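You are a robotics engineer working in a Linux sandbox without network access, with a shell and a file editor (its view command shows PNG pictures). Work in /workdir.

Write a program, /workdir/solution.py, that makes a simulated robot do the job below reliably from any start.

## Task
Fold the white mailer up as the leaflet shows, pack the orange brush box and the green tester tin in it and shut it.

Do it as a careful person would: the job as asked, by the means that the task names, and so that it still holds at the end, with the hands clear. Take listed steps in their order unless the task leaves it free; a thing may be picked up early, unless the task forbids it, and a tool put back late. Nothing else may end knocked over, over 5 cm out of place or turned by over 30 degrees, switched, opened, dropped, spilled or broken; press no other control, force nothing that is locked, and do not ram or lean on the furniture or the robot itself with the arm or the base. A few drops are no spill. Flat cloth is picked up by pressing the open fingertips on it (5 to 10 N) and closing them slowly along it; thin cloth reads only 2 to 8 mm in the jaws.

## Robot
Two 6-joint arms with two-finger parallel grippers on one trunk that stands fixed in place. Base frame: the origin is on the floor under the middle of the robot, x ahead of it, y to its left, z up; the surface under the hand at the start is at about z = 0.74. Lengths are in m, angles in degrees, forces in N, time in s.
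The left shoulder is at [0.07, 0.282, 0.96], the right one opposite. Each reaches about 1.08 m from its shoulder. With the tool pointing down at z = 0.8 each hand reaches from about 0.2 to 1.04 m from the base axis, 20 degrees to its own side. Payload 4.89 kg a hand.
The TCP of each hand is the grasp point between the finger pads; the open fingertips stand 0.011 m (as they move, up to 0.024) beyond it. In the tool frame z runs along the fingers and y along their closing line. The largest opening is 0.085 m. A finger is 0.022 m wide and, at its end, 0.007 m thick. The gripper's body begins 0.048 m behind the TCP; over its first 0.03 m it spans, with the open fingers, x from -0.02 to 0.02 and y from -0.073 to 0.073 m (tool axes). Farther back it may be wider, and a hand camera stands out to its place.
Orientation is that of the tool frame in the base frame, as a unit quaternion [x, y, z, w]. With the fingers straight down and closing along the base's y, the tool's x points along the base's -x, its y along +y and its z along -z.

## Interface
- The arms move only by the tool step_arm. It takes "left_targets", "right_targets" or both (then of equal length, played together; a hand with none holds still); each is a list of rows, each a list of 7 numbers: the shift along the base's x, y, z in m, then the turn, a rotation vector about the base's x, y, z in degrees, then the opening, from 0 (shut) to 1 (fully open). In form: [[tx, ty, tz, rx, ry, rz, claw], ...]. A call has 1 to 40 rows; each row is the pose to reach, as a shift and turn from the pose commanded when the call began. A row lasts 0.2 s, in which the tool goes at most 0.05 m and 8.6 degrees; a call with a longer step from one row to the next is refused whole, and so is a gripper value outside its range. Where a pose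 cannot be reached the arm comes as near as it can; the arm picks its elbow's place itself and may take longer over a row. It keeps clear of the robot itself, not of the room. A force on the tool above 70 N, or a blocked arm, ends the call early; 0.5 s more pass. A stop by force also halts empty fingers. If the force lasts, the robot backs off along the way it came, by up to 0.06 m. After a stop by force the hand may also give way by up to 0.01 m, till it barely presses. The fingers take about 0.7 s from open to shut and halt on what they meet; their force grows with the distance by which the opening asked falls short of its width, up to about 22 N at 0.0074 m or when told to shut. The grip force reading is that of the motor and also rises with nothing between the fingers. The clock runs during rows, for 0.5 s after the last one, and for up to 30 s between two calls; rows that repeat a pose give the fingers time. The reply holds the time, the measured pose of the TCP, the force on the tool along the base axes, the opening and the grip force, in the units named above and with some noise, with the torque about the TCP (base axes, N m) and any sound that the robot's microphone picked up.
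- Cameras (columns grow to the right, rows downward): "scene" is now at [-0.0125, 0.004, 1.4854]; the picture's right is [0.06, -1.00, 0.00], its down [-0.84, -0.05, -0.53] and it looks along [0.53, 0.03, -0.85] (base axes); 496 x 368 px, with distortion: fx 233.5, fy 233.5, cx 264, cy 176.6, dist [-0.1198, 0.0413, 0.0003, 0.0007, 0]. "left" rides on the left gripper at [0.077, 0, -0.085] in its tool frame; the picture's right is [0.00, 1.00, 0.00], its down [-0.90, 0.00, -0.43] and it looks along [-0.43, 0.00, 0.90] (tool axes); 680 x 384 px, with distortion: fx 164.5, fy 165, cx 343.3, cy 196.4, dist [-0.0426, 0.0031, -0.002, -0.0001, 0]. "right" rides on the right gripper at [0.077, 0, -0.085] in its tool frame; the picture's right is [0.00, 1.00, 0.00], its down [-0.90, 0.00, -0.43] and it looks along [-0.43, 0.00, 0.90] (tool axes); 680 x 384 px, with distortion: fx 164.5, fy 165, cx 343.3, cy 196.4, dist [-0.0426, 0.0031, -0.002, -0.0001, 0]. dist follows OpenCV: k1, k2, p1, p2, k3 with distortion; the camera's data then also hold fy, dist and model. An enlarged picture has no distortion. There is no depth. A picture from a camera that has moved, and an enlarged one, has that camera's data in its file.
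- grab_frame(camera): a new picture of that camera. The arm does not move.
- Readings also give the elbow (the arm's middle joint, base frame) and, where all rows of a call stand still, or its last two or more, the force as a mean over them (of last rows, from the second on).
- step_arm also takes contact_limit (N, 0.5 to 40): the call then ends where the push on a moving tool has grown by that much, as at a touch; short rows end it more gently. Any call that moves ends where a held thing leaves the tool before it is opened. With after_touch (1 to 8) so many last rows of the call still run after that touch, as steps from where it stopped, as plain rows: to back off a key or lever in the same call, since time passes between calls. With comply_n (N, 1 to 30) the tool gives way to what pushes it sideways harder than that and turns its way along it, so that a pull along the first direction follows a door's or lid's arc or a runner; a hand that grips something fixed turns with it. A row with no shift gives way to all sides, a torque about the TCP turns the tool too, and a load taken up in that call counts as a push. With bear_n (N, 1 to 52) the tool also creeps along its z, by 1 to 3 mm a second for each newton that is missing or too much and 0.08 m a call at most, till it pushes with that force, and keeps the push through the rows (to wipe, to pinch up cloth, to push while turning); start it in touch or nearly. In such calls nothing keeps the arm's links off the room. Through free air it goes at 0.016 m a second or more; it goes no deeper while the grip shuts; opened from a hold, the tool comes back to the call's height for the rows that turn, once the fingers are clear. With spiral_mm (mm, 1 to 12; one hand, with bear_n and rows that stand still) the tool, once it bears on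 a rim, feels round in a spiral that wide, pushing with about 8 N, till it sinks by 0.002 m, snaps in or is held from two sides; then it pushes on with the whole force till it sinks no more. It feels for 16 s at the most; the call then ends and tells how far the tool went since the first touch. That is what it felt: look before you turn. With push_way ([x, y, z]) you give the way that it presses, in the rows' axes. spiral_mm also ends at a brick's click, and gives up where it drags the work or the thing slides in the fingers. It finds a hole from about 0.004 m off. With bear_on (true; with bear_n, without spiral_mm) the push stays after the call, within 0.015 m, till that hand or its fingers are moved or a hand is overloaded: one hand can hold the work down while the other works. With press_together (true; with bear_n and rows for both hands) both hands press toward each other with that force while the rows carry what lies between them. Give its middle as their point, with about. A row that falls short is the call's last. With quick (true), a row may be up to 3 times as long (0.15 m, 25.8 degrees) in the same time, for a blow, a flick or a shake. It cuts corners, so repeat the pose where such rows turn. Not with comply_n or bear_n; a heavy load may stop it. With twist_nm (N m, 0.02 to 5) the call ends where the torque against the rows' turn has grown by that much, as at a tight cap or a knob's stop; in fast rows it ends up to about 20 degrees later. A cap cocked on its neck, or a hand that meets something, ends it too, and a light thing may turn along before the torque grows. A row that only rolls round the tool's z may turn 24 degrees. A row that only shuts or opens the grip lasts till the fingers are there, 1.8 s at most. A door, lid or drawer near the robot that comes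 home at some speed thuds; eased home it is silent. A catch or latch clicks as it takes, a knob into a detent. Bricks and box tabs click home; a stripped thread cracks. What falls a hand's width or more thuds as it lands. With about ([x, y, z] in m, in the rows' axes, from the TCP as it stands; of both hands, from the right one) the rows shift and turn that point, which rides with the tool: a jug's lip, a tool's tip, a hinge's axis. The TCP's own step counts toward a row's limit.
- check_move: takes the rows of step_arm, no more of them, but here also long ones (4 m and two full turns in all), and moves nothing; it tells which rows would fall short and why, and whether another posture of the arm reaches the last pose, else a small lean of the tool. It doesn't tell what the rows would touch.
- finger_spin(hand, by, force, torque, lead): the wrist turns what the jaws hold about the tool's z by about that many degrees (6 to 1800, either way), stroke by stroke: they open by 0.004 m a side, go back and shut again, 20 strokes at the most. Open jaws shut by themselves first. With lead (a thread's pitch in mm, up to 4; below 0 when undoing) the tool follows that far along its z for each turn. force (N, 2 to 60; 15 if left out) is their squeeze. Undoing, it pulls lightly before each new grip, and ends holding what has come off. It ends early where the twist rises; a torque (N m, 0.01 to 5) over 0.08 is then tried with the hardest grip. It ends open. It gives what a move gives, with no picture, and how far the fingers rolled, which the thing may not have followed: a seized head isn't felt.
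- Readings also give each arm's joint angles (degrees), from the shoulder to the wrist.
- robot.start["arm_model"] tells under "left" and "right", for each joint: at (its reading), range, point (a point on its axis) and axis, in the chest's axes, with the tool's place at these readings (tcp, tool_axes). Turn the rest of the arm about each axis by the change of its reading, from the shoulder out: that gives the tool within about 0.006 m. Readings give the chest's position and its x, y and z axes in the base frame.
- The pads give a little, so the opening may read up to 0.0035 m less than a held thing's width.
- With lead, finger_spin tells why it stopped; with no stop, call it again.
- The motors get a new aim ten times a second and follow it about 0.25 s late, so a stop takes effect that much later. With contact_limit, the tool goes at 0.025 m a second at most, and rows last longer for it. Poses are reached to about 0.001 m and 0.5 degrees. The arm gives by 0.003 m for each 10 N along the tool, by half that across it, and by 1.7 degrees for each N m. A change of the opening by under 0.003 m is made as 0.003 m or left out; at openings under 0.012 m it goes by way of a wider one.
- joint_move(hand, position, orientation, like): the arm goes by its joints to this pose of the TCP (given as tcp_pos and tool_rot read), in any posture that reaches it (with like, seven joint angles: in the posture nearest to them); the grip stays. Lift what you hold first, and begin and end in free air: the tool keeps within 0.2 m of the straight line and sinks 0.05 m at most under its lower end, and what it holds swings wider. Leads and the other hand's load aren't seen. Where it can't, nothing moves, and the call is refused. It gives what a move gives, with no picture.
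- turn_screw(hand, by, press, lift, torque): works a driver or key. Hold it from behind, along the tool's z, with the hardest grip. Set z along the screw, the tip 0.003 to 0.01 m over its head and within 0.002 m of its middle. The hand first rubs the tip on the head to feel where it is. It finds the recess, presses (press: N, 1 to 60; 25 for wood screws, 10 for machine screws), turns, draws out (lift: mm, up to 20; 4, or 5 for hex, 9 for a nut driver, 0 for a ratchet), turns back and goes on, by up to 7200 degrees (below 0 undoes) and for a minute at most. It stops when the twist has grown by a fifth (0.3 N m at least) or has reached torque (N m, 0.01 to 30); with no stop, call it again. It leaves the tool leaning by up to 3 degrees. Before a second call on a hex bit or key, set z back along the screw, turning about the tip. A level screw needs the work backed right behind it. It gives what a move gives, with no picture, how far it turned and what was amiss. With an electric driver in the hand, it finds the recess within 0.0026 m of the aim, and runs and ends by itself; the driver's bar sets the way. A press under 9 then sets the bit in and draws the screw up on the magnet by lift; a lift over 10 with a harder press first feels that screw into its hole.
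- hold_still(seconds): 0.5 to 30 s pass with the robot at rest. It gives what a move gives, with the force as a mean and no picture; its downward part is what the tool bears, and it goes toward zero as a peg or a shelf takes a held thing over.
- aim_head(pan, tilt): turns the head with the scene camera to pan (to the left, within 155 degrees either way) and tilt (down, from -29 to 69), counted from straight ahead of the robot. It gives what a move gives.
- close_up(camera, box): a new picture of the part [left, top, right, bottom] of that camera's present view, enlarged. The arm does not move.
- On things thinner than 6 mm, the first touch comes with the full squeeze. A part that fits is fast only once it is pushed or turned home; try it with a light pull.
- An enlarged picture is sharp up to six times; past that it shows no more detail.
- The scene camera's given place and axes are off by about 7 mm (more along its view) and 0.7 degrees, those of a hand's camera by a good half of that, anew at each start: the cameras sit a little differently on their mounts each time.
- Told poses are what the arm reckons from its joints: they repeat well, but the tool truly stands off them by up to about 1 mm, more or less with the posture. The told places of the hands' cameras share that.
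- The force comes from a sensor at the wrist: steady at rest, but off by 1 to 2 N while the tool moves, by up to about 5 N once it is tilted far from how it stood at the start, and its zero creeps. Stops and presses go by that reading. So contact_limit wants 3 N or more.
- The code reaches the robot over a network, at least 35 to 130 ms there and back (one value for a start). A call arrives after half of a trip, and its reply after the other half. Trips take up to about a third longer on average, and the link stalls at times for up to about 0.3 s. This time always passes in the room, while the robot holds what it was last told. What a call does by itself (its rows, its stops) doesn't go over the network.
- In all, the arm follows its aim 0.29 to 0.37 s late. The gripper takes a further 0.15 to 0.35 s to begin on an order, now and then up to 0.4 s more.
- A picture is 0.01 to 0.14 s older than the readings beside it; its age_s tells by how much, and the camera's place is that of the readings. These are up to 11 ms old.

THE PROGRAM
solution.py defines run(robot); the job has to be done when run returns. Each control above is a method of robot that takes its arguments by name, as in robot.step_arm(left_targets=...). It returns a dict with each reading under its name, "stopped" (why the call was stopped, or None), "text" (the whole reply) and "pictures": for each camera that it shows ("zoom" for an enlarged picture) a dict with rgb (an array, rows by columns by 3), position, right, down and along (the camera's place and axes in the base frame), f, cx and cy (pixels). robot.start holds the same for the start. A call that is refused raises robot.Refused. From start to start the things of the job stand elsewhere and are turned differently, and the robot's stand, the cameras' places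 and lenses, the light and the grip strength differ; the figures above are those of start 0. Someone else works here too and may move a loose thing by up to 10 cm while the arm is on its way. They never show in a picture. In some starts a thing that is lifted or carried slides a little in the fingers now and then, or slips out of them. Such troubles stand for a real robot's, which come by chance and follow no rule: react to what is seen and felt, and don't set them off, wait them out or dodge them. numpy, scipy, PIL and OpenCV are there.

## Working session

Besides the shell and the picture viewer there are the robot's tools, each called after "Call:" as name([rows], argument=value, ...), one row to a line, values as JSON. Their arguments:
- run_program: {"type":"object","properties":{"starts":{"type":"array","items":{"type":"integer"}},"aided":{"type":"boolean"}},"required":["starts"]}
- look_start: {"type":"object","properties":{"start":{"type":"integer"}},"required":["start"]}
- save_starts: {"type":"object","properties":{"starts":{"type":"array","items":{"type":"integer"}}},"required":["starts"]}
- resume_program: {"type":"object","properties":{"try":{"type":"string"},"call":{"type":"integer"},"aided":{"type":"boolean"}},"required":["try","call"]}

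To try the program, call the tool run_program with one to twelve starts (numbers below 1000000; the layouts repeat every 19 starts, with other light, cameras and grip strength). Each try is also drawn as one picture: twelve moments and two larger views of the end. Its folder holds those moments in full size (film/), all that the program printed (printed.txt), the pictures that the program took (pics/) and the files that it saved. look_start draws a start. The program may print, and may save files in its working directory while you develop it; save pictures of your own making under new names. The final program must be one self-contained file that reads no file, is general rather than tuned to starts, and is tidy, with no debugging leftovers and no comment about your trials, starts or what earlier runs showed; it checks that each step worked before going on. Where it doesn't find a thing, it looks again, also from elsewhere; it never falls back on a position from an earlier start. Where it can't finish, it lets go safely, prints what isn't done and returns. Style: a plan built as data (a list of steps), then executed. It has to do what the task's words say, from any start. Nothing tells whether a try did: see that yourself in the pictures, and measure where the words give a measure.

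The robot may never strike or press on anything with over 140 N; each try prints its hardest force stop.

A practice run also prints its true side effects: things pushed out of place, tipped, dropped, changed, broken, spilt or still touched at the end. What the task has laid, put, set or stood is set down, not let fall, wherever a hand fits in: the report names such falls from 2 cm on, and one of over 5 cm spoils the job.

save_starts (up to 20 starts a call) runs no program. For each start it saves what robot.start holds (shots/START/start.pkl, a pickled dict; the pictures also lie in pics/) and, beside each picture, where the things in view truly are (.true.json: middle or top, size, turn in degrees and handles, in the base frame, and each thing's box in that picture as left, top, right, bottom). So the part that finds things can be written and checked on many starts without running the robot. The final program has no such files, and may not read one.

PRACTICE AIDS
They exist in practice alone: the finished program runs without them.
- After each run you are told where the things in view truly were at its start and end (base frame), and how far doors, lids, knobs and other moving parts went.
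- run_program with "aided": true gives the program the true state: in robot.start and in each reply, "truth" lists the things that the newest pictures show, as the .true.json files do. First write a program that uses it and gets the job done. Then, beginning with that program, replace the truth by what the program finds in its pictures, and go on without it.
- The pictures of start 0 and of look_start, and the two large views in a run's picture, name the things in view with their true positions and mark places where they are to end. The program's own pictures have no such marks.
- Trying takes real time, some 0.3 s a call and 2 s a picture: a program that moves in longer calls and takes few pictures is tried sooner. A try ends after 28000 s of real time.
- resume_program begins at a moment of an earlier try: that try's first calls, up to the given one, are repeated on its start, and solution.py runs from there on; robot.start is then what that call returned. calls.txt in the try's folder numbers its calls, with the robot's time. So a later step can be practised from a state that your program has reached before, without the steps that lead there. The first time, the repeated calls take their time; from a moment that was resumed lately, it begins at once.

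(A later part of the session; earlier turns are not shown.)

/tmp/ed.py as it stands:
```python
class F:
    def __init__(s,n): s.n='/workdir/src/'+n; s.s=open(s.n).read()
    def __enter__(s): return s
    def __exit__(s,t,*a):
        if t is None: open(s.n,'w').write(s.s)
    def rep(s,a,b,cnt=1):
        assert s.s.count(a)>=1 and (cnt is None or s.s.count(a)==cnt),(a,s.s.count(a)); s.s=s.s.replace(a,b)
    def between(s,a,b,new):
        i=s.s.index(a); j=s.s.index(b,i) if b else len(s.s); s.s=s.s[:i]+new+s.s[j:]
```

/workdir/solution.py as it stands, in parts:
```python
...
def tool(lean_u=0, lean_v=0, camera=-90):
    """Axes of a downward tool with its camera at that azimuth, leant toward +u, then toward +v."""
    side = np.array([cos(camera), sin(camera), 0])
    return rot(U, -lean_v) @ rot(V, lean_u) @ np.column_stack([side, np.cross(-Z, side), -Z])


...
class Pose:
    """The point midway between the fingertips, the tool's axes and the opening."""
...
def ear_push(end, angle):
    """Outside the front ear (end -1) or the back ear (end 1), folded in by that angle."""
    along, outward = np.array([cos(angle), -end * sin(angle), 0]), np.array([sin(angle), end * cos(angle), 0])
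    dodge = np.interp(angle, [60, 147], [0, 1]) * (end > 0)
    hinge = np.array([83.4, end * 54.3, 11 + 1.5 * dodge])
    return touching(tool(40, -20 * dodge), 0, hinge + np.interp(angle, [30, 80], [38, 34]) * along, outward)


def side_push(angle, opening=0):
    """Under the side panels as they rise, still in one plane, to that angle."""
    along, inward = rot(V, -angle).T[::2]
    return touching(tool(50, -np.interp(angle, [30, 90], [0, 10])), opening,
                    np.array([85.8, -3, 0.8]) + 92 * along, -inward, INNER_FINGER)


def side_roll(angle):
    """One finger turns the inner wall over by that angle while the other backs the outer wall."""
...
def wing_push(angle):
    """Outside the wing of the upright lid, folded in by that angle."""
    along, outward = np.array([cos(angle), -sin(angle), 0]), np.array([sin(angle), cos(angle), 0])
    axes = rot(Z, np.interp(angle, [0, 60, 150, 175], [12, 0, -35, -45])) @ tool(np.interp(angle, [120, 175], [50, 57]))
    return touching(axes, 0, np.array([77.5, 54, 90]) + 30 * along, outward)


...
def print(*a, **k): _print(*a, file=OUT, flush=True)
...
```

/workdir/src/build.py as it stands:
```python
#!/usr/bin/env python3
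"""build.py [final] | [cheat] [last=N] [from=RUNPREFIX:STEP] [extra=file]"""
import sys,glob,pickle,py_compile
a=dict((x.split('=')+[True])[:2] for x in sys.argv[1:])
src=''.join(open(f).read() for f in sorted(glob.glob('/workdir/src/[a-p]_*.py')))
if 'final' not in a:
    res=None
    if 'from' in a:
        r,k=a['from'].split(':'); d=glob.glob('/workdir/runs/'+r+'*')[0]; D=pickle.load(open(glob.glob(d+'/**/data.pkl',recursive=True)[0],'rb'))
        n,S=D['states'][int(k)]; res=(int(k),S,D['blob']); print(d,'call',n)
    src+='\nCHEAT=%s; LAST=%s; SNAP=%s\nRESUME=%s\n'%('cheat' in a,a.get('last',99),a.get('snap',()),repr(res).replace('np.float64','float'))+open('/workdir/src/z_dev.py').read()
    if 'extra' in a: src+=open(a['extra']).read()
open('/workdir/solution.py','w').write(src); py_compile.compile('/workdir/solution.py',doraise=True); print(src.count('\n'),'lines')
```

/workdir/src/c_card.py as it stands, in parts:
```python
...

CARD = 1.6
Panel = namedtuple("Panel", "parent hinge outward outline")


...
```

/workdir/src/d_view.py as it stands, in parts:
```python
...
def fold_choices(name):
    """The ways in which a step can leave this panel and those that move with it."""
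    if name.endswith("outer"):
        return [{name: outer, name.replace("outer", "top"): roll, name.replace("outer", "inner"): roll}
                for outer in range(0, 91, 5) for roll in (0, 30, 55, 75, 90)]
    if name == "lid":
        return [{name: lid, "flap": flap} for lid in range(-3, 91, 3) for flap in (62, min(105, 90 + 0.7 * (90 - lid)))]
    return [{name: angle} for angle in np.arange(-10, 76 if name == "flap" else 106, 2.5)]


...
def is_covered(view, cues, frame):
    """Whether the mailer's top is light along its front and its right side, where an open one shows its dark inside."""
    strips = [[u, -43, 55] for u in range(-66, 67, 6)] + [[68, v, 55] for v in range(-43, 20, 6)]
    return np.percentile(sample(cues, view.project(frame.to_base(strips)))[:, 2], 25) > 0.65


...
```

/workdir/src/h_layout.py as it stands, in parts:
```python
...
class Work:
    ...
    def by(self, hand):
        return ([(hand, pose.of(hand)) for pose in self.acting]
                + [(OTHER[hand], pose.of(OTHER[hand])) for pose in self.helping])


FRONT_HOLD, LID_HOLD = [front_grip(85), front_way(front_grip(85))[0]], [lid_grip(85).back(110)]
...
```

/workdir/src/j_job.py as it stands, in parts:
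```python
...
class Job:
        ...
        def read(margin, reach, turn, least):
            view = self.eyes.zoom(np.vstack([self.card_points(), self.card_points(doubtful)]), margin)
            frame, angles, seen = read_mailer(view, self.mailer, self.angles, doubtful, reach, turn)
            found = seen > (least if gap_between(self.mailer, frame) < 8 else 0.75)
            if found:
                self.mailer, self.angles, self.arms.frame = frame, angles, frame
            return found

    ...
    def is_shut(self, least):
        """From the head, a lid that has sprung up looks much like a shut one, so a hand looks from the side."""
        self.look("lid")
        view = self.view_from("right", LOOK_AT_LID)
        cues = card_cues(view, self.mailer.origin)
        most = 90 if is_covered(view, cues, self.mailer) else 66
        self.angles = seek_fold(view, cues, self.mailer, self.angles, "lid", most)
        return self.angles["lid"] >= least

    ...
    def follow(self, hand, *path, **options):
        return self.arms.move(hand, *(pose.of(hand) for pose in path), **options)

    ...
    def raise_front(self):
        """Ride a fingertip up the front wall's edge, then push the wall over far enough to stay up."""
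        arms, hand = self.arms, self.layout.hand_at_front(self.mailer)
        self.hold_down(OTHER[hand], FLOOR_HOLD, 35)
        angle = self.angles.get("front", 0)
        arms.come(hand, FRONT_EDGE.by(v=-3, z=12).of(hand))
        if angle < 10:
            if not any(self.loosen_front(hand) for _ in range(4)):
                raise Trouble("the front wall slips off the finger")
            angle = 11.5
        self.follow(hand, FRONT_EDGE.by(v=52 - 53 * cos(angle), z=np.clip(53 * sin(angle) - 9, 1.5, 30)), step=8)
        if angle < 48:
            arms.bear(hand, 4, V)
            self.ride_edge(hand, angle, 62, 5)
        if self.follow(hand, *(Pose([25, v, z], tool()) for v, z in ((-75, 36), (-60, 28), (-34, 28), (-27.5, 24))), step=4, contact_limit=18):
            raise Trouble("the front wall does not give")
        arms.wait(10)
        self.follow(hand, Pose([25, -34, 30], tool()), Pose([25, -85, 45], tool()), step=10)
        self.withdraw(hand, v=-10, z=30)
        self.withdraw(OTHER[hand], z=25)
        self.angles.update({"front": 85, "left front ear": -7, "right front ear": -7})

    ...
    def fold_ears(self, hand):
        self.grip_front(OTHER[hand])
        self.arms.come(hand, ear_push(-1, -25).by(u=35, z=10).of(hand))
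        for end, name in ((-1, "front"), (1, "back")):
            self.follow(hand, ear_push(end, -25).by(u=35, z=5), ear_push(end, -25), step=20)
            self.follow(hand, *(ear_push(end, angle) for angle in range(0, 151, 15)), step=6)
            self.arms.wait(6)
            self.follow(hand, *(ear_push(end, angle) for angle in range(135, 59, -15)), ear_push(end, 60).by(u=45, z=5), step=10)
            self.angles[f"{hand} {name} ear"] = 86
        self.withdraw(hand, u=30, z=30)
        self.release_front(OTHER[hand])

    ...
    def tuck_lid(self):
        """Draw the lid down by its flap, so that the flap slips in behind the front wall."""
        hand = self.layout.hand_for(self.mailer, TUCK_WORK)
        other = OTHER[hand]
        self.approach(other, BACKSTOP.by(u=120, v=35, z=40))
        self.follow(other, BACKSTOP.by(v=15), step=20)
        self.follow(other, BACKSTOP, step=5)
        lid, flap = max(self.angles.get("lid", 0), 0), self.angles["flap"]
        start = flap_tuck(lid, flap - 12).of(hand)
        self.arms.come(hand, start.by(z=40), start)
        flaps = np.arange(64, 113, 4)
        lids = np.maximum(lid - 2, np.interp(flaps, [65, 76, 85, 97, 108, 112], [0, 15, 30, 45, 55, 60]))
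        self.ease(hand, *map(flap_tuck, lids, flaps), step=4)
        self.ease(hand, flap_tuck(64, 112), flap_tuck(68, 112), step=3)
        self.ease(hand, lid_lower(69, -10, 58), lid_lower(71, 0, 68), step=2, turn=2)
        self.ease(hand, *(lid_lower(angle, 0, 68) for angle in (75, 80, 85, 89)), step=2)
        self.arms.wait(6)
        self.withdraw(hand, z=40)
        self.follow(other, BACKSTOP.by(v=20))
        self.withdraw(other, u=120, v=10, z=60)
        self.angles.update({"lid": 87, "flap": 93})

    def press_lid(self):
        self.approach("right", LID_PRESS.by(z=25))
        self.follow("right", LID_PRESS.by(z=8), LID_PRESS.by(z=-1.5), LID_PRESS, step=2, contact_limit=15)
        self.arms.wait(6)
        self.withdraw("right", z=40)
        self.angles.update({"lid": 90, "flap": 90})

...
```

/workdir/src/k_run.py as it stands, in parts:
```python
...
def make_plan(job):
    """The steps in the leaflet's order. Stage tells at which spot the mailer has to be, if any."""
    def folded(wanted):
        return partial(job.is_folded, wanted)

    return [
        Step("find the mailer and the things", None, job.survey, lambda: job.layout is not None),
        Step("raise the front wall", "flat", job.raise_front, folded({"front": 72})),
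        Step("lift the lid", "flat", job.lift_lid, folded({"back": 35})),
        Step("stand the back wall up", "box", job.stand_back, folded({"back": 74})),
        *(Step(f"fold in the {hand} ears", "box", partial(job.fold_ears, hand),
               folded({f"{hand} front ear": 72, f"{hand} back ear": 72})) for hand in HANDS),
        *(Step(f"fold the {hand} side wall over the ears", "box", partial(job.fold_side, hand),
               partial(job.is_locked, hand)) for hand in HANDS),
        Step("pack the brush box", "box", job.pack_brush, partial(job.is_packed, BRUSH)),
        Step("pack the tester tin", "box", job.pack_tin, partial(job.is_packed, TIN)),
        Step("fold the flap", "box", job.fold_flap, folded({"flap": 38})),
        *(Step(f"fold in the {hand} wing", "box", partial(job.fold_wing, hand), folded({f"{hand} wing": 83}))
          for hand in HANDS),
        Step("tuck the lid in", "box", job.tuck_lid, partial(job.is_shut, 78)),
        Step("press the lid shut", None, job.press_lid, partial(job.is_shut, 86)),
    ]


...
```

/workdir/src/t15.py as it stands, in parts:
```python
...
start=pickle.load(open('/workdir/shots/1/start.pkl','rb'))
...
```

```bash
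cd /workdir/src; cat > /tmp/e1.py <<'E'
exec(open('/tmp/ed.py').read())
with F('j_job.py') as f:
    f.rep('''lid, flap = max(self.angles.get("lid", 0), 0), self.angles["flap"]''','''lid, flap = max(self.angles.get("lid", 0), 0), min(self.angles["flap"], 62)''')
    f.rep('''    def press_lid(self):
''','''    def press_lid(self):
        if self.angles["lid"] < TUCKED:
            self.tuck_lid()
''')
    f.rep('''most = 90 if is_covered(view, cues, self.mailer) else 66''','''most = 90 if is_covered(view, cues, self.mailer) else TUCKED - 1''')
with F('d_view.py') as f:
    f.rep('''        return [{name: lid, "flap": flap} for lid in range(-3, 91, 3) for flap in (62, min(105, 90 + 0.7 * (90 - lid)))]''',
'''        return [{name: lid, "flap": flap} for lid in range(-3, 91, 3)
                for flap in (62, 52 if lid < TUCKED else 90 + 0.7 * (90 - lid))]''')
with F('c_card.py') as f:
    f.rep("CARD = 1.6\n","CARD = 1.6\nTUCKED = 70     # from this angle of the lid on, its flap is behind the front wall\n")
with F('k_run.py') as f:
    f.rep("partial(job.is_shut, 78)","partial(job.is_shut, TUCKED)")
E
python3 /tmp/e1.py; sed -n 26,140p a_geo.py; cat h_layout.py; python3 -m pyflakes --version
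```

```text
# ---------------------------------------------------------------- geometry

def unit(vector):
    vector = np.asarray(vector, float)
    return vector / np.linalg.norm(vector, axis=-1, keepdims=True)


def cos(angle):
    return np.cos(np.radians(angle))


def sin(angle):
    return np.sin(np.radians(angle))


def wrap(angle, period=360):
    return (angle + period / 2) % period - period / 2


def rot(axis, angle):
    x, y, z = unit(axis)
    cross = np.array([[0, -z, y], [z, 0, -x], [-y, x, 0]])
    return np.eye(3) + sin(angle) * cross + (1 - cos(angle)) * cross @ cross


def turn_between(start, end):
    return Rotation.from_matrix(end @ start.T).as_rotvec(degrees=True)


def tool(lean_u=0, lean_v=0, camera=-90):
    """Axes of a downward tool with its camera at that azimuth, leant toward +u, then toward +v."""
    side = np.array([cos(camera), sin(camera), 0])
    return rot(U, -lean_v) @ rot(V, lean_u) @ np.column_stack([side, np.cross(-Z, side), -Z])


def tip_reach(opening):
    """How far the fingertips stand beyond the TCP."""
    return math.sqrt(57.5 ** 2 - (opening / 2 - 5.7) ** 2) - 33


class Pose:
    """The point midway between the fingertips, the tool's axes and the opening."""

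    def __init__(self, tip, axes, opening=0):
        self.tip, self.axes, self.opening = np.array(tip, float), axes, float(opening)

    def by(self, u=0, v=0, z=0):
        return Pose(self.tip + (u, v, z), self.axes, self.opening)

    def at_height(self, z):
        return self.by(z=z - self.tip[2])

    def opened(self, opening):
        return Pose(self.tip, self.axes, opening)

    def back(self, distance):
        return self.by(*-distance * self.axes[:, 2])

    def turned(self, axis, angle, about):
        turn = rot(axis, angle)
        return Pose(about + turn @ (self.tip - about), turn @ self.axes, self.opening)

    def of(self, hand):
        """This pose of the right hand as it is, or mirrored for the left hand."""
        flip = np.array([SIDE[hand], 1, 1])
        return Pose(self.tip * flip, flip[:, None] * self.axes * (1, SIDE[hand], 1), self.opening)

    def toward(self, other, share):
        turn = Rotation.from_rotvec(share * turn_between(self.axes, other.axes), degrees=True)
        return Pose(self.tip + share * (other.tip - self.tip), turn.as_matrix() @ self.axes,
                    self.opening + share * (other.opening - self.opening))

    @property
    def tcp(self):
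        return self.tip - tip_reach(self.opening) * self.axes[:, 2]


class Frame:
    """A level frame on the table; yaw is the heading of its u axis in the base frame."""

    def __init__(self, x, y, yaw, z):
        self.origin, self.yaw, self.axes = np.array([x, y, z], float), float(yaw), rot(Z, yaw)

    @property
    def place(self):
        return np.array([*self.origin[:2], self.yaw])

    def to_base(self, points):
        return self.origin + np.asarray(points, float) @ self.axes.T

    def from_base(self, points):
        return (np.asarray(points, float) - self.origin) @ self.axes

    def pose_to_base(self, pose):
        return Pose(self.to_base(pose.tip), self.axes @ pose.axes, pose.opening)

    def pose_from_base(self, pose):
        return Pose(self.from_base(pose.tip), self.axes.T @ pose.axes, pose.opening)


def gap_between(first, second):
    """How far apart two frames are, a degree counting as 2.5 mm."""
    return np.linalg.norm((second.place - first.place) * (1, 1, 2.5))



# ---------------------------------------------------------------- where to work

BODY_FRONT = 105


def hand_balls(pose):
    """Middles and radii of balls that cover the hand and its wrist."""
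    pad = pose.opening / 2
    balls = np.array([[0, side * y, -back, radius] for side in (-1, 1)
                      for y, back, radius in ((pad + 4, 10, 13), (pad + 12, 50, 22), (38, 95, 30))]
                     + [[80, 0, -128, 30], [-40, 0, -128, 25], [0, 0, -175, 42], [0, 0, -262, 65]])
    return pose.tip + balls[:, :3] @ pose.axes.T, balls[:, 3]


def lack(margins, wanted):
    """The cost of the least of these margins; it grows steeply as that falls below what is wanted."""
    return np.maximum(wanted - margins.min(-1), 0) ** 2


def crowding(frame, pose, points, load=0):
    """The cost of the hand, with a load of that radius, coming near these points."""
    middles, radii = hand_balls(pose)
    gaps = np.linalg.norm(frame.to_base([*middles, pose.tip])[:, None] - points, axis=-1).min(1)
    return lack(gaps - (*radii, load), 18)


def between(start, end, share):
    return Frame(*(start.place + share * (end.place - start.place)), start.origin[2])


def rectangle(half_width, near, far):
    return np.array([[u, v, 0] for u in (-half_width, half_width) for v in (near, far)])


class Work:
    """The outermost poses of a step, for the hand that acts and for the one that helps, and the card that bears on the table."""

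    def __init__(self, acting, helping, bearing=rectangle(75, -50, 55)):
        self.acting, self.helping, self.bearing = acting, helping, bearing

    def by(self, hand):
        return ([(hand, pose.of(hand)) for pose in self.acting]
                + [(OTHER[hand], pose.of(OTHER[hand])) for pose in self.helping])


FRONT_HOLD, LID_HOLD = [front_grip(85), front_way(front_grip(85))[0]], [lid_grip(85).back(110)]
LIFT_WORK = Work([LID_WEDGE, LID_WEDGE.by(u=90, v=25), lid_push(100), lid_push(37).by(u=130)], [*FRONT_HOLD, MIDDLE_HOLD],
                 np.array([[-197, -20, 0], [-197, 48, 0], [-90, -50, 0], [70, -50, 0], [70, 100, 0]]))
BACK_WORK = Work([lid_push(38), lid_push(38).by(u=130), lid_push(150), lid_push(65).by(u=130)], [SIDE_HOLD],
                 np.array([[-180, -40, 0], [-180, 40, 0]]))
FLAP_WORK = Work([flap_push(-25).by(u=60), flap_push(30).by(u=130)], LID_HOLD)
TUCK_WORK = Work([flap_tuck(62, 108)], [BACKSTOP.by(u=120, v=35)])
SIDE_WORK = Work([SIDE_WEDGE, SIDE_WEDGE.by(u=34), SIDE_WEDGE.by(u=49, z=32), side_push(60), side_roll(150), ear_push(-1, -25).by(u=35), ear_push(1, 150),
                  wing_push(-25).by(u=70), wing_push(172)], FRONT_HOLD + LID_HOLD)


class Layout:
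    """Chooses where the mailer is to be while its lid lies flat and once that is up, and where things can wait."""

    def __init__(self, table, blank, start):
        self.table, self.blank = table, blank
        self.shoulders = {hand: 1000 * np.add(start["chest position"], start["arm_model"][hand]["point"][0]) for hand in HANDS}
        points = table.top.points[::2, ::2].reshape(-1, 1, 3)
        self.origins = points[(table.support(points) > 20) & (table.clearance(points) > 20)][:, None]
        self.spots, self.least = {}, {}
        for stage in ("box", "flat"):
            self.least[stage], self.spots[stage] = self.cheapest(partial(self.spot_cost, stage), range(-115, -49, 5))

    def cheapest(self, cost, yaws):
        """The least cost and its frame; cost is given frames that hold all origins at once."""
        best = []
        for yaw in yaws:
            many = Frame(0, 0, yaw, 0)
            many.origin = self.origins
            costs = cost(many)
            best.append((costs.min(), *self.origins[costs.argmin(), 0, :2], yaw))
        return min(best)[0], Frame(*min(best)[1:], self.blank.origin[2])

    def wrist_joints(self, frame, hand, pose):
        """The forearm's end and the wrist's middle joint, and how far that end is out from and above the shoulder."""
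        fingers = frame.axes @ pose.axes[:, 2]
        wrist = frame.to_base([pose.tcp]) - 242 * fingers
        x, y, _ = np.moveaxis(wrist - self.shoulders[hand], -1, 0)
        pan = np.arctan2(y, x) - SIDE[hand] * np.arcsin(127 / np.maximum(np.hypot(x, y), 127))
        outward = np.stack([np.cos(pan), np.sin(pan), 0 * pan], -1)
        across = np.cross(Z, outward)
        middle = wrist - 100 * unit(np.cross(fingers, across))
        end = middle - SIDE[hand] * 127 * across
        reach = end - self.shoulders[hand]
        return end, middle, (reach * outward).sum(-1), reach[..., 2]

    def pose_cost(self, frame, poses):
        """Grows as these poses come near things, the wall, the robot's body and the ends of its reach."""
        room, reach = [], []
        for hand, pose in poses:
            middles, radii = hand_balls(pose)
            end, middle, out, up = self.wrist_joints(frame, hand, pose)
            middles, radii = np.concatenate([frame.to_base(middles), end, middle], -2), np.append(radii, [65, 60])
            room.append(self.table.clearance(middles) - radii)
            reach += [out - 150, 810 - np.hypot(out, up), middles[..., 0] - radii - BODY_FRONT]
        return lack(np.concatenate(room, -1), 20) + lack(np.concatenate(reach, -1), 25)

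    @staticmethod
    def distance(frame, other):
        return np.linalg.norm(frame.to_base([0 * Z])[..., 0, :] - other.origin, axis=-1)

    def work_cost(self, frame, work, hand):
        bearing = frame.to_base(work.bearing * (SIDE[hand], 1, 1))
        return self.pose_cost(frame, work.by(hand)) + lack(self.table.support(bearing), 15)

    def hand_for(self, frame, work):
        return min(HANDS, key=lambda hand: self.work_cost(frame, work, hand))

    def spot_cost(self, stage, frame):
        if stage == "flat":
            either_hand, outline = [LIFT_WORK], FLAT_RIM
            cost = 0.1 * self.distance(frame, self.spots["box"]) + 0.02 * (frame.yaw + 90) ** 2
        else:
            either_hand, outline = [BACK_WORK, FLAP_WORK, TUCK_WORK], rectangle(200, -55, 55)
            bearing = [[-90, -60, 0], [-90, 60, 0], [197, -48, 0], [197, 48, 0]]
            cost = (0.4 * self.distance(frame, Frame(480, 0, -90, self.blank.origin[2])) + 0.2 * (frame.yaw + 90) ** 2
                    + self.pose_cost(frame, SIDE_WORK.by("left") + SIDE_WORK.by("right"))
                    + lack(self.table.support(frame.to_base(bearing)), 15))
        return (cost + sum(np.minimum(*(self.work_cost(frame, work, hand) for hand in HANDS)) for work in either_hand)
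                + lack(self.table.clearance(frame.to_base(outline)), 15))

    def accepts(self, stage, frame):
        """Whether the mailer can stay where it is for this stage; if so, that becomes its spot."""
        if self.spot_cost(stage, frame) > self.least[stage] + 15 and gap_between(frame, self.spots[stage]) > 8:
            return False
        self.spots[stage] = frame
        return True

    def carry_path(self, start, stage):
        """Frames along which the mailer comes to its spot without brushing anything."""
        end, outline = self.spots[stage], FLAT_RIM if stage == "flat" else rectangle(200, -55, 55)
        count = math.ceil(max(abs(end.yaw - start.yaw) / 12, np.linalg.norm(end.origin - start.origin) / 50))
        path = []
        for straight in (between(start, end, i / count) for i in range(1, count)):
            path.append(self.cheapest(lambda frame: (
                lack(self.table.clearance(frame.to_base(outline)), 10) + self.distance(frame, straight)
                + lack(self.table.support(frame.to_base(rectangle(45, -25, 60))), 15)), [straight.yaw])[1])
        return path + [end]

    @staticmethod
    def low_parts(frame, work, hand):
        """Points around those parts of the hands that come near the table in this work."""
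        middles, radii = (np.concatenate(part) for part in zip(*(hand_balls(pose.of(hand)) for pose in work.acting)))
        low = middles[:, 2] - radii < 24
        return frame.to_base(middles[low, None] + radii[low, None, None] * rectangle(1, -1, 1)).reshape(-1, 3)

    def swept(self, mailer, stage):
        """Convex shapes that cover all that the mailer and the hands will yet pass over."""
        flat, box = self.spots["flat"] if stage == "flat" else mailer, self.spots["box"]
        shapes = [box.to_base(rectangle(150, -85, 200)), *(self.low_parts(box, SIDE_WORK, hand) for hand in HANDS)]
        shapes += [frame.to_base(rectangle(205, -65, 65)) for frame in (flat, *self.carry_path(flat, "box"))]
        if stage == "flat":
            shapes += [frame.to_base(FLAT_RIM) for frame in (mailer, *self.carry_path(mailer, "flat"))]
            shapes += [self.low_parts(flat, LIFT_WORK, self.hand_for(flat, LIFT_WORK)), mailer.to_base(rectangle(50, -140, 0))]
        return shapes

    @staticmethod
    def camera_turn(frame, hand, grip):
        """How far the hand's camera is turned from the way that suits the wrist best."""
        camera = frame.axes @ grip.axes[:, 0]
        return abs(wrap(math.degrees(math.atan2(camera[1], camera[0])) - 180 - 25 * SIDE[hand]))

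    def grip_cost(self, frame, hand, grip):
        crossing = SIDE[hand] * frame.to_base([grip.tip])[..., 1]
        return (self.pose_cost(frame, [(hand, grip)]) + (self.camera_turn(frame, hand, grip) / 30) ** 4
                + lack(200 - crossing, 25) + 0.05 * crossing[..., 0])

    def hand_at_front(self, frame):
        """The hand to raise the front wall: where nothing else counts, the one toward which that wall points."""
        def cost(hand):
            edge = FRONT_EDGE.of(hand)
            return (self.grip_cost(frame, hand, edge) + self.grip_cost(frame, OTHER[hand], FLOOR_HOLD.of(OTHER[hand]))
                    + lack(self.table.support(frame.to_base([edge.tip])), 15) + SIDE[hand] * (frame.axes @ FRONT_EDGE.tip)[1])

        return min(HANDS, key=cost)

    def best_grip(self, thing, frame, hand, in_the_way):
        """The cost and the pose, in the thing's frame, of this hand's easiest way to take it."""
        choices = []
        for turn in range(0, 360, 30 if thing is TIN else 180):
            grip = thing_grip(thing).of(hand).turned(Z, turn, 0 * Z)
            choices.append((self.grip_cost(frame, hand, grip) + crowding(frame, grip, in_the_way), turn, grip))
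        return min(choices)[::2]

    def way_around(self, mailer, hand, thing, start, end, in_the_way):
        """The cost and the poses of the best way to carry the thing, low over the table, around the mailer."""
        def cost(way):
            total = 0
            for first, second in zip(way, way[1:]):
                length = np.linalg.norm(second.tip - first.tip)
                count = math.ceil(length / 25 + 0.1)
                for pose in (first.toward(second, (i + 1) / count) for i in range(count)):
                    risk = (self.grip_cost(mailer, hand, pose) + 5 * crowding(mailer, pose, in_the_way, thing.length / 2)
                            + 0.03 * lack(self.table.support(mailer.to_base([pose.tip])), 45))
                    total += (40 + risk) * (10 + length / count) / 50
            return total

        ways = [[start, end]]
        for wide, v, axes in product((210, 240, 270), (start.tip[1], 225, -170), (start.axes, end.axes)):
            u = SIDE[hand] * wide
            ways.append([start, Pose([u, v, end.tip[2]], axes, end.opening), end.by(u=u - end.tip[0]), end])
        return min(zip(map(cost, ways), ways), key=lambda choice: choice[0])

    def parking(self, thing, frame, hand, grip, room):
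        """The cost of the nearest frame out of the way to which that grip can take the thing, and that frame."""
        def cost(spot):
            outline = spot.to_base(thing.outline)
            return (self.grip_cost(spot, hand, grip) + self.distance(spot, frame)
                    + 4 * (lack(self.table.top.read(room, outline), 22) + lack(self.table.support(outline), 18)
                           + lack(self.table.clearance(outline), 20)))
        return self.cheapest(cost, frame.yaw + np.array([0] if thing is TIN else range(-90, 91, 15)))
python3.13: No module named pyflakes
```

```bash
cd /workdir/src; python3 t15.py 2>&1 | tail -3; ./build.py final; cat > lint.py <<'E'
import ast,re,collections
s=open('/workdir/solution.py').read(); t=ast.parse(s); words=collections.Counter(re.findall(r'\w+',s))
for n in ast.walk(t):
    names=[]
    if isinstance(n,(ast.FunctionDef,ast.ClassDef)): names=[n.name]
    elif isinstance(n,ast.Name) and isinstance(n.ctx,ast.Store): names=[n.id]
    elif isinstance(n,ast.Attribute) and isinstance(n.ctx,ast.Store): names=[n.attr]
    elif isinstance(n,(ast.Import,ast.ImportFrom)): names=[a.asname or a.name for a in n.names]
    for x in names:
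        if words[x]<2: print('unused',x,n.lineno)
    if isinstance(n,ast.FunctionDef):
        loads={m.id for m in ast.walk(n) if isinstance(m,ast.Name) and isinstance(m.ctx,ast.Load)}
        for x in {m.id for m in ast.walk(n) if isinstance(m,ast.Name) and isinstance(m.ctx,ast.Store)}|{a.arg for a in n.args.args}:
            if x not in loads and x not in('_','self'): print('unused local',x,n.name)
print('long',[(i+1,len(l)) for i,l in enumerate(s.split('\n')) if len(l)>128])
print('blank runs',[s[:m.start()].count('\n')+1 for m in re.finditer(r'\n{4,}',s)], 'ends',repr(s[-20:]))
print([l.strip() for l in s.split('\n') if 'print(' in l or 'open(' in l or 'truth' in l])
E
python3 lint.py
```

```text
fold in the right wing True 240 663
tuck the lid in True 256 713
press the lid shut True 262 738
1903 lines
unused local eye edges
long [(1040, 129), (1057, 154), (1654, 143), (1719, 129)]
blank runs [885] ends ' packed and shut.")\n'
['print(f"{name}: {trouble}")', 'print(f"letting go: {trouble}")', 'print("Not done:", "; ".join(step.name for step in plan[number:]))', 'print("The mailer is folded, packed and shut.")']
```

```bash
cd /workdir/src; for n in 1040 1057 1654 1719; do sed -n ${n}p ../solution.py; done; cat > /tmp/e1.py <<'E'
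exec(open('/tmp/ed.py').read())
import re
with F('h_layout.py') as f:
    f.rep('''    """The outermost poses of a step, for the hand that acts and for the one that helps, and the card that bears on the table."""''','''    """A step's outermost poses, for the hand that acts and the one that helps, and the card that bears on the table."""''')
    f.rep('''SIDE_WEDGE.by(u=49, z=32), side_push(60), side_roll(150), ear_push(-1, -25).by(u=35), ear_push(1, 150),
                  wing_push(-25).by(u=70), wing_push(172)], FRONT_HOLD + LID_HOLD)''','''SIDE_WEDGE.by(u=49, z=32), side_push(60), side_roll(150),
                  ear_push(-1, -25).by(u=35), ear_push(1, 150), wing_push(-25).by(u=70), wing_push(172)],
                 FRONT_HOLD + LID_HOLD)''')
with F('j_job.py') as f:
    f.rep('''        if self.follow(hand, *(Pose([25, v, z], tool()) for v, z in ((-75, 36), (-60, 28), (-34, 28), (-27.5, 24))), step=4, contact_limit=18):''',
'''        push = [Pose([25, v, z], tool()) for v, z in ((-75, 36), (-60, 28), (-34, 28), (-27.5, 24))]
        if self.follow(hand, *push, step=4, contact_limit=18):''')
    f.rep('''            self.follow(hand, *(ear_push(end, angle) for angle in range(135, 59, -15)), ear_push(end, 60).by(u=45, z=5), step=10)''',
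'''            retreat = [ear_push(end, angle) for angle in range(135, 59, -15)]
            self.follow(hand, *retreat, retreat[-1].by(u=45, z=5), step=10)''')
for n in ('f_table.py',):
    s=open(n).read(); open(n,'w').write(s.rstrip('\n')+'\n')
E
python3 /tmp/e1.py; python3 t15.py 2>&1 | tail -2; ./build.py final; python3 lint.py; sed -n 880,892p ../solution.py
```

```text
    """The outermost poses of a step, for the hand that acts and for the one that helps, and the card that bears on the table."""
SIDE_WORK = Work([SIDE_WEDGE, SIDE_WEDGE.by(u=34), SIDE_WEDGE.by(u=49, z=32), side_push(60), side_roll(150), ear_push(-1, -25).by(u=35), ear_push(1, 150),
        if self.follow(hand, *(Pose([25, v, z], tool()) for v, z in ((-75, 36), (-60, 28), (-34, 28), (-27.5, 24))), step=4, contact_limit=18):
            self.follow(hand, *(ear_push(end, angle) for angle in range(135, 59, -15)), ear_push(end, 60).by(u=45, z=5), step=10)
tuck the lid in True 256 713
press the lid shut True 262 738
1905 lines
unused local eye edges
long []
blank runs [] ends ' packed and shut.")\n'
['print(f"{name}: {trouble}")', 'print(f"letting go: {trouble}")', 'print("Not done:", "; ".join(step.name for step in plan[number:]))', 'print("The mailer is folded, packed and shut.")']
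        """Room between points and whatever stands on the table; tall things lean back like the leaflet."""
        things = self.top.read(self.to_things, points) + 0.45 * (points[..., 2] - self.top.corner[2])
        return np.min([things, *(depth - points @ normal for normal, depth in self.walls)], 0)

    def support(self, points):
        return self.top.read(self.to_edge, points)


# ---------------------------------------------------------------- poses at the mailer (of the right hand)

FRONT_CREASE, BACK_CREASE = np.array([0, -53.5, 0.8]), np.array([0, 53.5, 0.8])
LID_CREASE = np.array([0, 51.5, 54])
INNER_FINGER = 1
```

Call:
run_program(starts=[100,101,102,103,104,105,106,107,108,109,110,111])

```text
start 100: the program ran to its end; ended at 986 s after 393 calls; force stops 0; side effects: none; picture: runs/067_start100/film.png
truly, at the start (base frame, m): white mailer middle [0.412, 0.083, 0.741], turned -127.0 degrees; orange brush box middle [0.573, -0.201, 0.748], turned -8.0 degrees; white mailer inside top [0.415, 0.081, 0.742], turned -127.0 degrees; green tester tin middle [0.535, 0.271, 0.75], turned 158.0 degrees; white mailer left inner wall middle [0.516, 0.219, 0.741], turned to -0.0 degrees (shut 90.0, open 0.0); white mailer left wall top middle [0.498, 0.196, 0.741], turned to -0.0 degrees (shut 90.0, open 0.0); white mailer left front ear middle [0.414, 0.216, 0.741], turned to -0.0 degrees (shut 90.0, open 0.0); white mailer tuck flap middle [0.6, -0.06, 0.741], turned to -0.0 degrees (shut 90.0, open 0.0); white mailer left outer wall middle [0.48, 0.173, 0.741], turned to -0.0 degrees (shut 90.0, open 0.0); mailer leaflet middle [0.79, 0.069, 0.873], turned -86.0 degrees; white mailer left back ear middle [0.539, 0.12,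 0.741], turned to 0.0 degrees (shut 90.0, open 0.0); white mailer right lid wing middle [0.482, -0.092, 0.741], turned to 0.0 degrees (shut 90.0, open 0.0); white mailer lid middle [0.54, -0.014, 0.741], turned to -0.0 degrees (shut 90.0, open 0.0); grey outer cup middle [0.525, -0.385, 0.772], turned -90.0 degrees; white mailer front wall middle [0.348, 0.131, 0.741], turned to 0.0 degrees (shut 90.0, open 0.0); white mailer left lid wing middle [0.6, 0.063, 0.741], turned to 0.0 degrees (shut 90.0, open 0.0)
truly, at the end (base frame, m): white mailer middle [0.465, 0.066, 0.741], turned -92.0 degrees; green tester tin middle [0.487, 0.064, 0.75], turned 67.0 degrees; white cup liner middle [0.435, -0.38, 0.769], turned -90.0 degrees; yellow cup lid middle [0.355, -0.46, 0.758], turned -90.0 degrees; grey outer cup middle [0.525, -0.385, 0.772], turned -90.0 degrees; green strainer middle [0.345, -0.385, 0.751], turned -90.0 degrees; needle spring middle [0.35, -0.535, 0.758], turned -90.0 degrees; paint needle middle [0.35, -0.585, 0.775], turned -90.0 degrees; black cup collar middle [0.575, -0.48, 0.748], turned 90.0 degrees; parts block middle [0.35, -0.59, 0.748], turned -90.0 degrees; white mailer left wall top middle [0.467, 0.149, 0.795], turned to 89.0 degrees (shut 90.0, open 0.0); white mailer left front ear middle [0.437, 0.15, 0.767], turned to 89.5 degrees (shut 90.0, open 0.0); white mailer left outer wall middle [0.467, 0.152, 0.768], turned to 89.5 degrees (shut 90.0, open 0.0); white mailer left inner wall middle [0.467, 0.147, 0.769], turned to 90.2 degrees (shut 90.0, open 0.0); white mailer left lid wing middle [0.466, 0.143, 0.773], turned to 91.3 degrees (shut 90.0, open 0.0); white mailer left back ear middle [0.497, 0.148, 0.766], turned to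 89.5 degrees (shut 90.0, open 0.0)
truly, parts that move: white mailer left inner wall turns from 90 (shut) to 0 (open) degrees: -0 at the start, -0 to 104 on the way, 90.2 at the end; white mailer left wall top turns from 90 (shut) to 0 (open) degrees: -0 at the start, -0.4 to 103.4 on the way, 89 at the end; white mailer left front ear turns from 90 (shut) to 0 (open) degrees: -0 at the start, -22.5 to 147.7 on the way, 89.5 at the end; white mailer tuck flap turns from 90 (shut) to 0 (open) degrees: -0 at the start, -0 to 108.2 on the way, 88.5 at the end; white mailer left outer wall turns from 90 (shut) to 0 (open) degrees: -0 at the start, -0.1 to 90.4 on the way, 89.5 at the end; white mailer left back ear turns from 90 (shut) to 0 (open) degrees: 0 at the start, -4.4 to 146.7 on the way, 89.5 at the end; white mailer right lid wing turns from 90 (shut) to 0 (open) degrees: 0 at the start, -0.4 to 152.3 on the way, 89.5 at the end; white mailer lid turns from 90 (shut) to 0 (open) degrees: -0 at the start, -5.3 to 91.1 on the way, 91.1 at the end
The mailer is folded, packed and shut.

start 101: the program ran to its end; ended at 1057 s after 422 calls; force stops 0; side effects: none; picture: runs/067_start101/film.png
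truly, at the start (base frame, m): white mailer middle [0.351, 0.038, 0.741], turned -86.0 degrees; orange brush box middle [0.438, -0.25, 0.748], turned 80.0 degrees; white mailer inside top [0.355, 0.038, 0.742], turned -86.0 degrees; green tester tin middle [0.539, 0.246, 0.748], turned -96.0 degrees; white mailer left lid wing middle [0.506, 0.145, 0.741], turned to 0.0 degrees (shut 90.0, open 0.0); mailer leaflet middle [0.747, -0.08, 0.873], turned -106.0 degrees; white mailer left back ear middle [0.423, 0.149, 0.741], turned to 0.0 degrees (shut 90.0, open 0.0); white mailer lid middle [0.511, 0.047, 0.741], turned to -0.0 degrees (shut 90.0, open 0.0); white mailer tuck flap middle [0.587, 0.052, 0.741], turned to -0.0 degrees (shut 90.0, open 0.0); white mailer left wall top middle [0.342, 0.18, 0.741], turned to 0.0 degrees (shut 90.0, open 0.0); white mailer left inner wall middle [0.341, 0.208, 0.741], turned to 0.0 degrees (shut 90.0, open 0.0); white mailer back wall middle [0.432, 0.043, 0.741], turned to -0.0 degrees (shut 90.0, open 0.0); white mailer left outer wall middle [0.344, 0.15, 0.741], turned to -0.0 degrees (shut 90.0, open 0.0); grey outer cup middle [0.525, -0.435, 0.772], turned -90.0 degrees; white mailer right lid wing middle [0.519, -0.05, 0.741], turned to 0.0 degrees (shut 90.0, open 0.0); white cup liner middle [0.435, -0.43, 0.769], turned -90.0 degrees
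truly, at the end (base frame, m): white mailer middle [0.453, 0.023, 0.741], turned -90.0 degrees; orange brush box middle [0.424, 0.024, 0.75], turned 90.0 degrees; green tester tin middle [0.475, 0.024, 0.75], turned -63.0 degrees; white cup liner middle [0.435, -0.43, 0.769], turned -90.0 degrees; grey outer cup middle [0.525, -0.435, 0.772], turned -90.0 degrees; green strainer middle [0.345, -0.435, 0.751], turned -90.0 degrees; yellow cup lid middle [0.355, -0.51, 0.758], turned -90.0 degrees; needle spring middle [0.35, -0.585, 0.758], turned -90.0 degrees; black cup collar middle [0.575, -0.53, 0.748], turned 90.0 degrees; paint needle middle [0.35, -0.635, 0.775], turned -90.0 degrees; parts block middle [0.35, -0.64, 0.748], turned -90.0 degrees; white mailer left wall top middle [0.454, 0.107, 0.795], turned to 88.5 degrees (shut 90.0, open 0.0); white mailer left outer wall middle [0.454, 0.109, 0.768], turned to 89.5 degrees (shut 90.0, open 0.0); white mailer left front ear middle [0.423, 0.107, 0.767], turned to 89.5 degrees (shut 90.0, open 0.0); white mailer left inner wall middle [0.454, 0.104, 0.769], turned to 90.7 degrees (shut 90.0, open 0.0); white mailer left lid wing middle [0.453, 0.101, 0.773], turned to 90.8 degrees (shut 90.0, open 0.0)
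truly, parts that move: white mailer left lid wing turns from 90 (shut) to 0 (open) degrees: 0 at the start, -0.1 to 154.1 on the way, 90.8 at the end; white mailer left back ear turns from 90 (shut) to 0 (open) degrees: 0 at the start, -1.3 to 143.2 on the way, 89.5 at the end; white mailer lid turns from 90 (shut) to 0 (open) degrees: -0 at the start, -5.2 to 90.7 on the way, 90.7 at the end; white mailer tuck flap turns from 90 (shut) to 0 (open) degrees: -0 at the start, -0 to 109.9 on the way, 88.8 at the end; white mailer left wall top turns from 90 (shut) to 0 (open) degrees: 0 at the start, 0 to 102.8 on the way, 88.5 at the end; white mailer left inner wall turns from 90 (shut) to 0 (open) degrees: 0 at the start, 0 to 97.1 on the way, 90.7 at the end; white mailer back wall turns from 90 (shut) to 0 (open) degrees: -0 at the start, -0.1 to 96.6 on the way, 91.1 at the end; white mailer left outer wall turns from 90 (shut) to 0 (open) degrees: -0 at the start, -0 to 90.4 on the way, 89.5 at the end
raise the front wall: the right hand has lost what it held
The mailer is folded, packed and shut.

start 102: the program ran to its end; ended at 1022 s after 395 calls; force stops 0; side effects: none; picture: runs/067_start102/film.png
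truly, at the start (base frame, m): white mailer middle [0.361, 0.045, 0.741], turned -83.0 degrees; orange brush box middle [0.42, -0.3, 0.748], turned -105.0 degrees; white mailer inside top [0.365, 0.045, 0.742], turned -83.0 degrees; green tester tin middle [0.554, 0.176, 0.75], turned -74.0 degrees; grey outer cup middle [0.475, -0.435, 0.772], turned -90.0 degrees; white mailer left lid wing middle [0.51, 0.16, 0.741], turned to -0.0 degrees (shut 90.0, open 0.0); white mailer left back ear middle [0.427, 0.16, 0.741], turned to 0.0 degrees (shut 90.0, open 0.0); white mailer right lid wing middle [0.532, -0.033, 0.741], turned to 0.0 degrees (shut 90.0, open 0.0); white mailer left inner wall middle [0.341, 0.215, 0.741], turned to -0.0 degrees (shut 90.0, open 0.0); white mailer left wall top middle [0.344, 0.186, 0.741], turned to -0.0 degrees (shut 90.0, open 0.0); white mailer left outer wall middle [0.348, 0.157, 0.741], turned to 0.0 degrees (shut 90.0, open 0.0); black cup collar middle [0.525, -0.53, 0.748], turned 90.0 degrees; white cup liner middle [0.385, -0.43, 0.769], turned -90.0 degrees; white mailer lid middle [0.52, 0.063, 0.741], turned to -0.0 degrees (shut 90.0, open 0.0); mailer leaflet middle [0.732, 0.059, 0.873], turned -81.0 degrees; white mailer right back ear middle [0.451, -0.052, 0.741], turned to 0.0 degrees (shut 90.0, open 0.0)
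truly, at the end (base frame, m): white mailer middle [0.498, 0.182, 0.741], turned -79.0 degrees; white mailer inside top [0.502, 0.183, 0.742], turned -79.0 degrees; green tester tin middle [0.519, 0.185, 0.75], turned -93.0 degrees; white cup liner middle [0.385, -0.43, 0.769], turned -90.0 degrees; grey outer cup middle [0.475, -0.435, 0.772], turned -90.0 degrees; white mailer left wall top middle [0.482, 0.264, 0.795], turned to 88.5 degrees (shut 90.0, open 0.0); green strainer middle [0.295, -0.435, 0.751], turned -90.0 degrees; yellow cup lid middle [0.305, -0.51, 0.758], turned -90.0 degrees; white mailer left outer wall middle [0.482, 0.266, 0.768], turned to 89.5 degrees (shut 90.0, open 0.0); white mailer left front ear middle [0.452, 0.258, 0.767], turned to 89.5 degrees (shut 90.0, open 0.0); white mailer left lid wing middle [0.483, 0.257, 0.773], turned to 93.3 degrees (shut 90.0, open 0.0); white mailer left inner wall middle [0.483, 0.261, 0.769], turned to 90.7 degrees (shut 90.0, open 0.0); black cup collar middle [0.525, -0.53, 0.748], turned 90.0 degrees; white mailer left back ear middle [0.511, 0.27, 0.766], turned to 89.5 degrees (shut 90.0, open 0.0); needle spring middle [0.3, -0.585, 0.758], turned -90.0 degrees; white mailer lid middle [0.499, 0.182, 0.793], turned to 91.1 degrees (shut 90.0, open 0.0)
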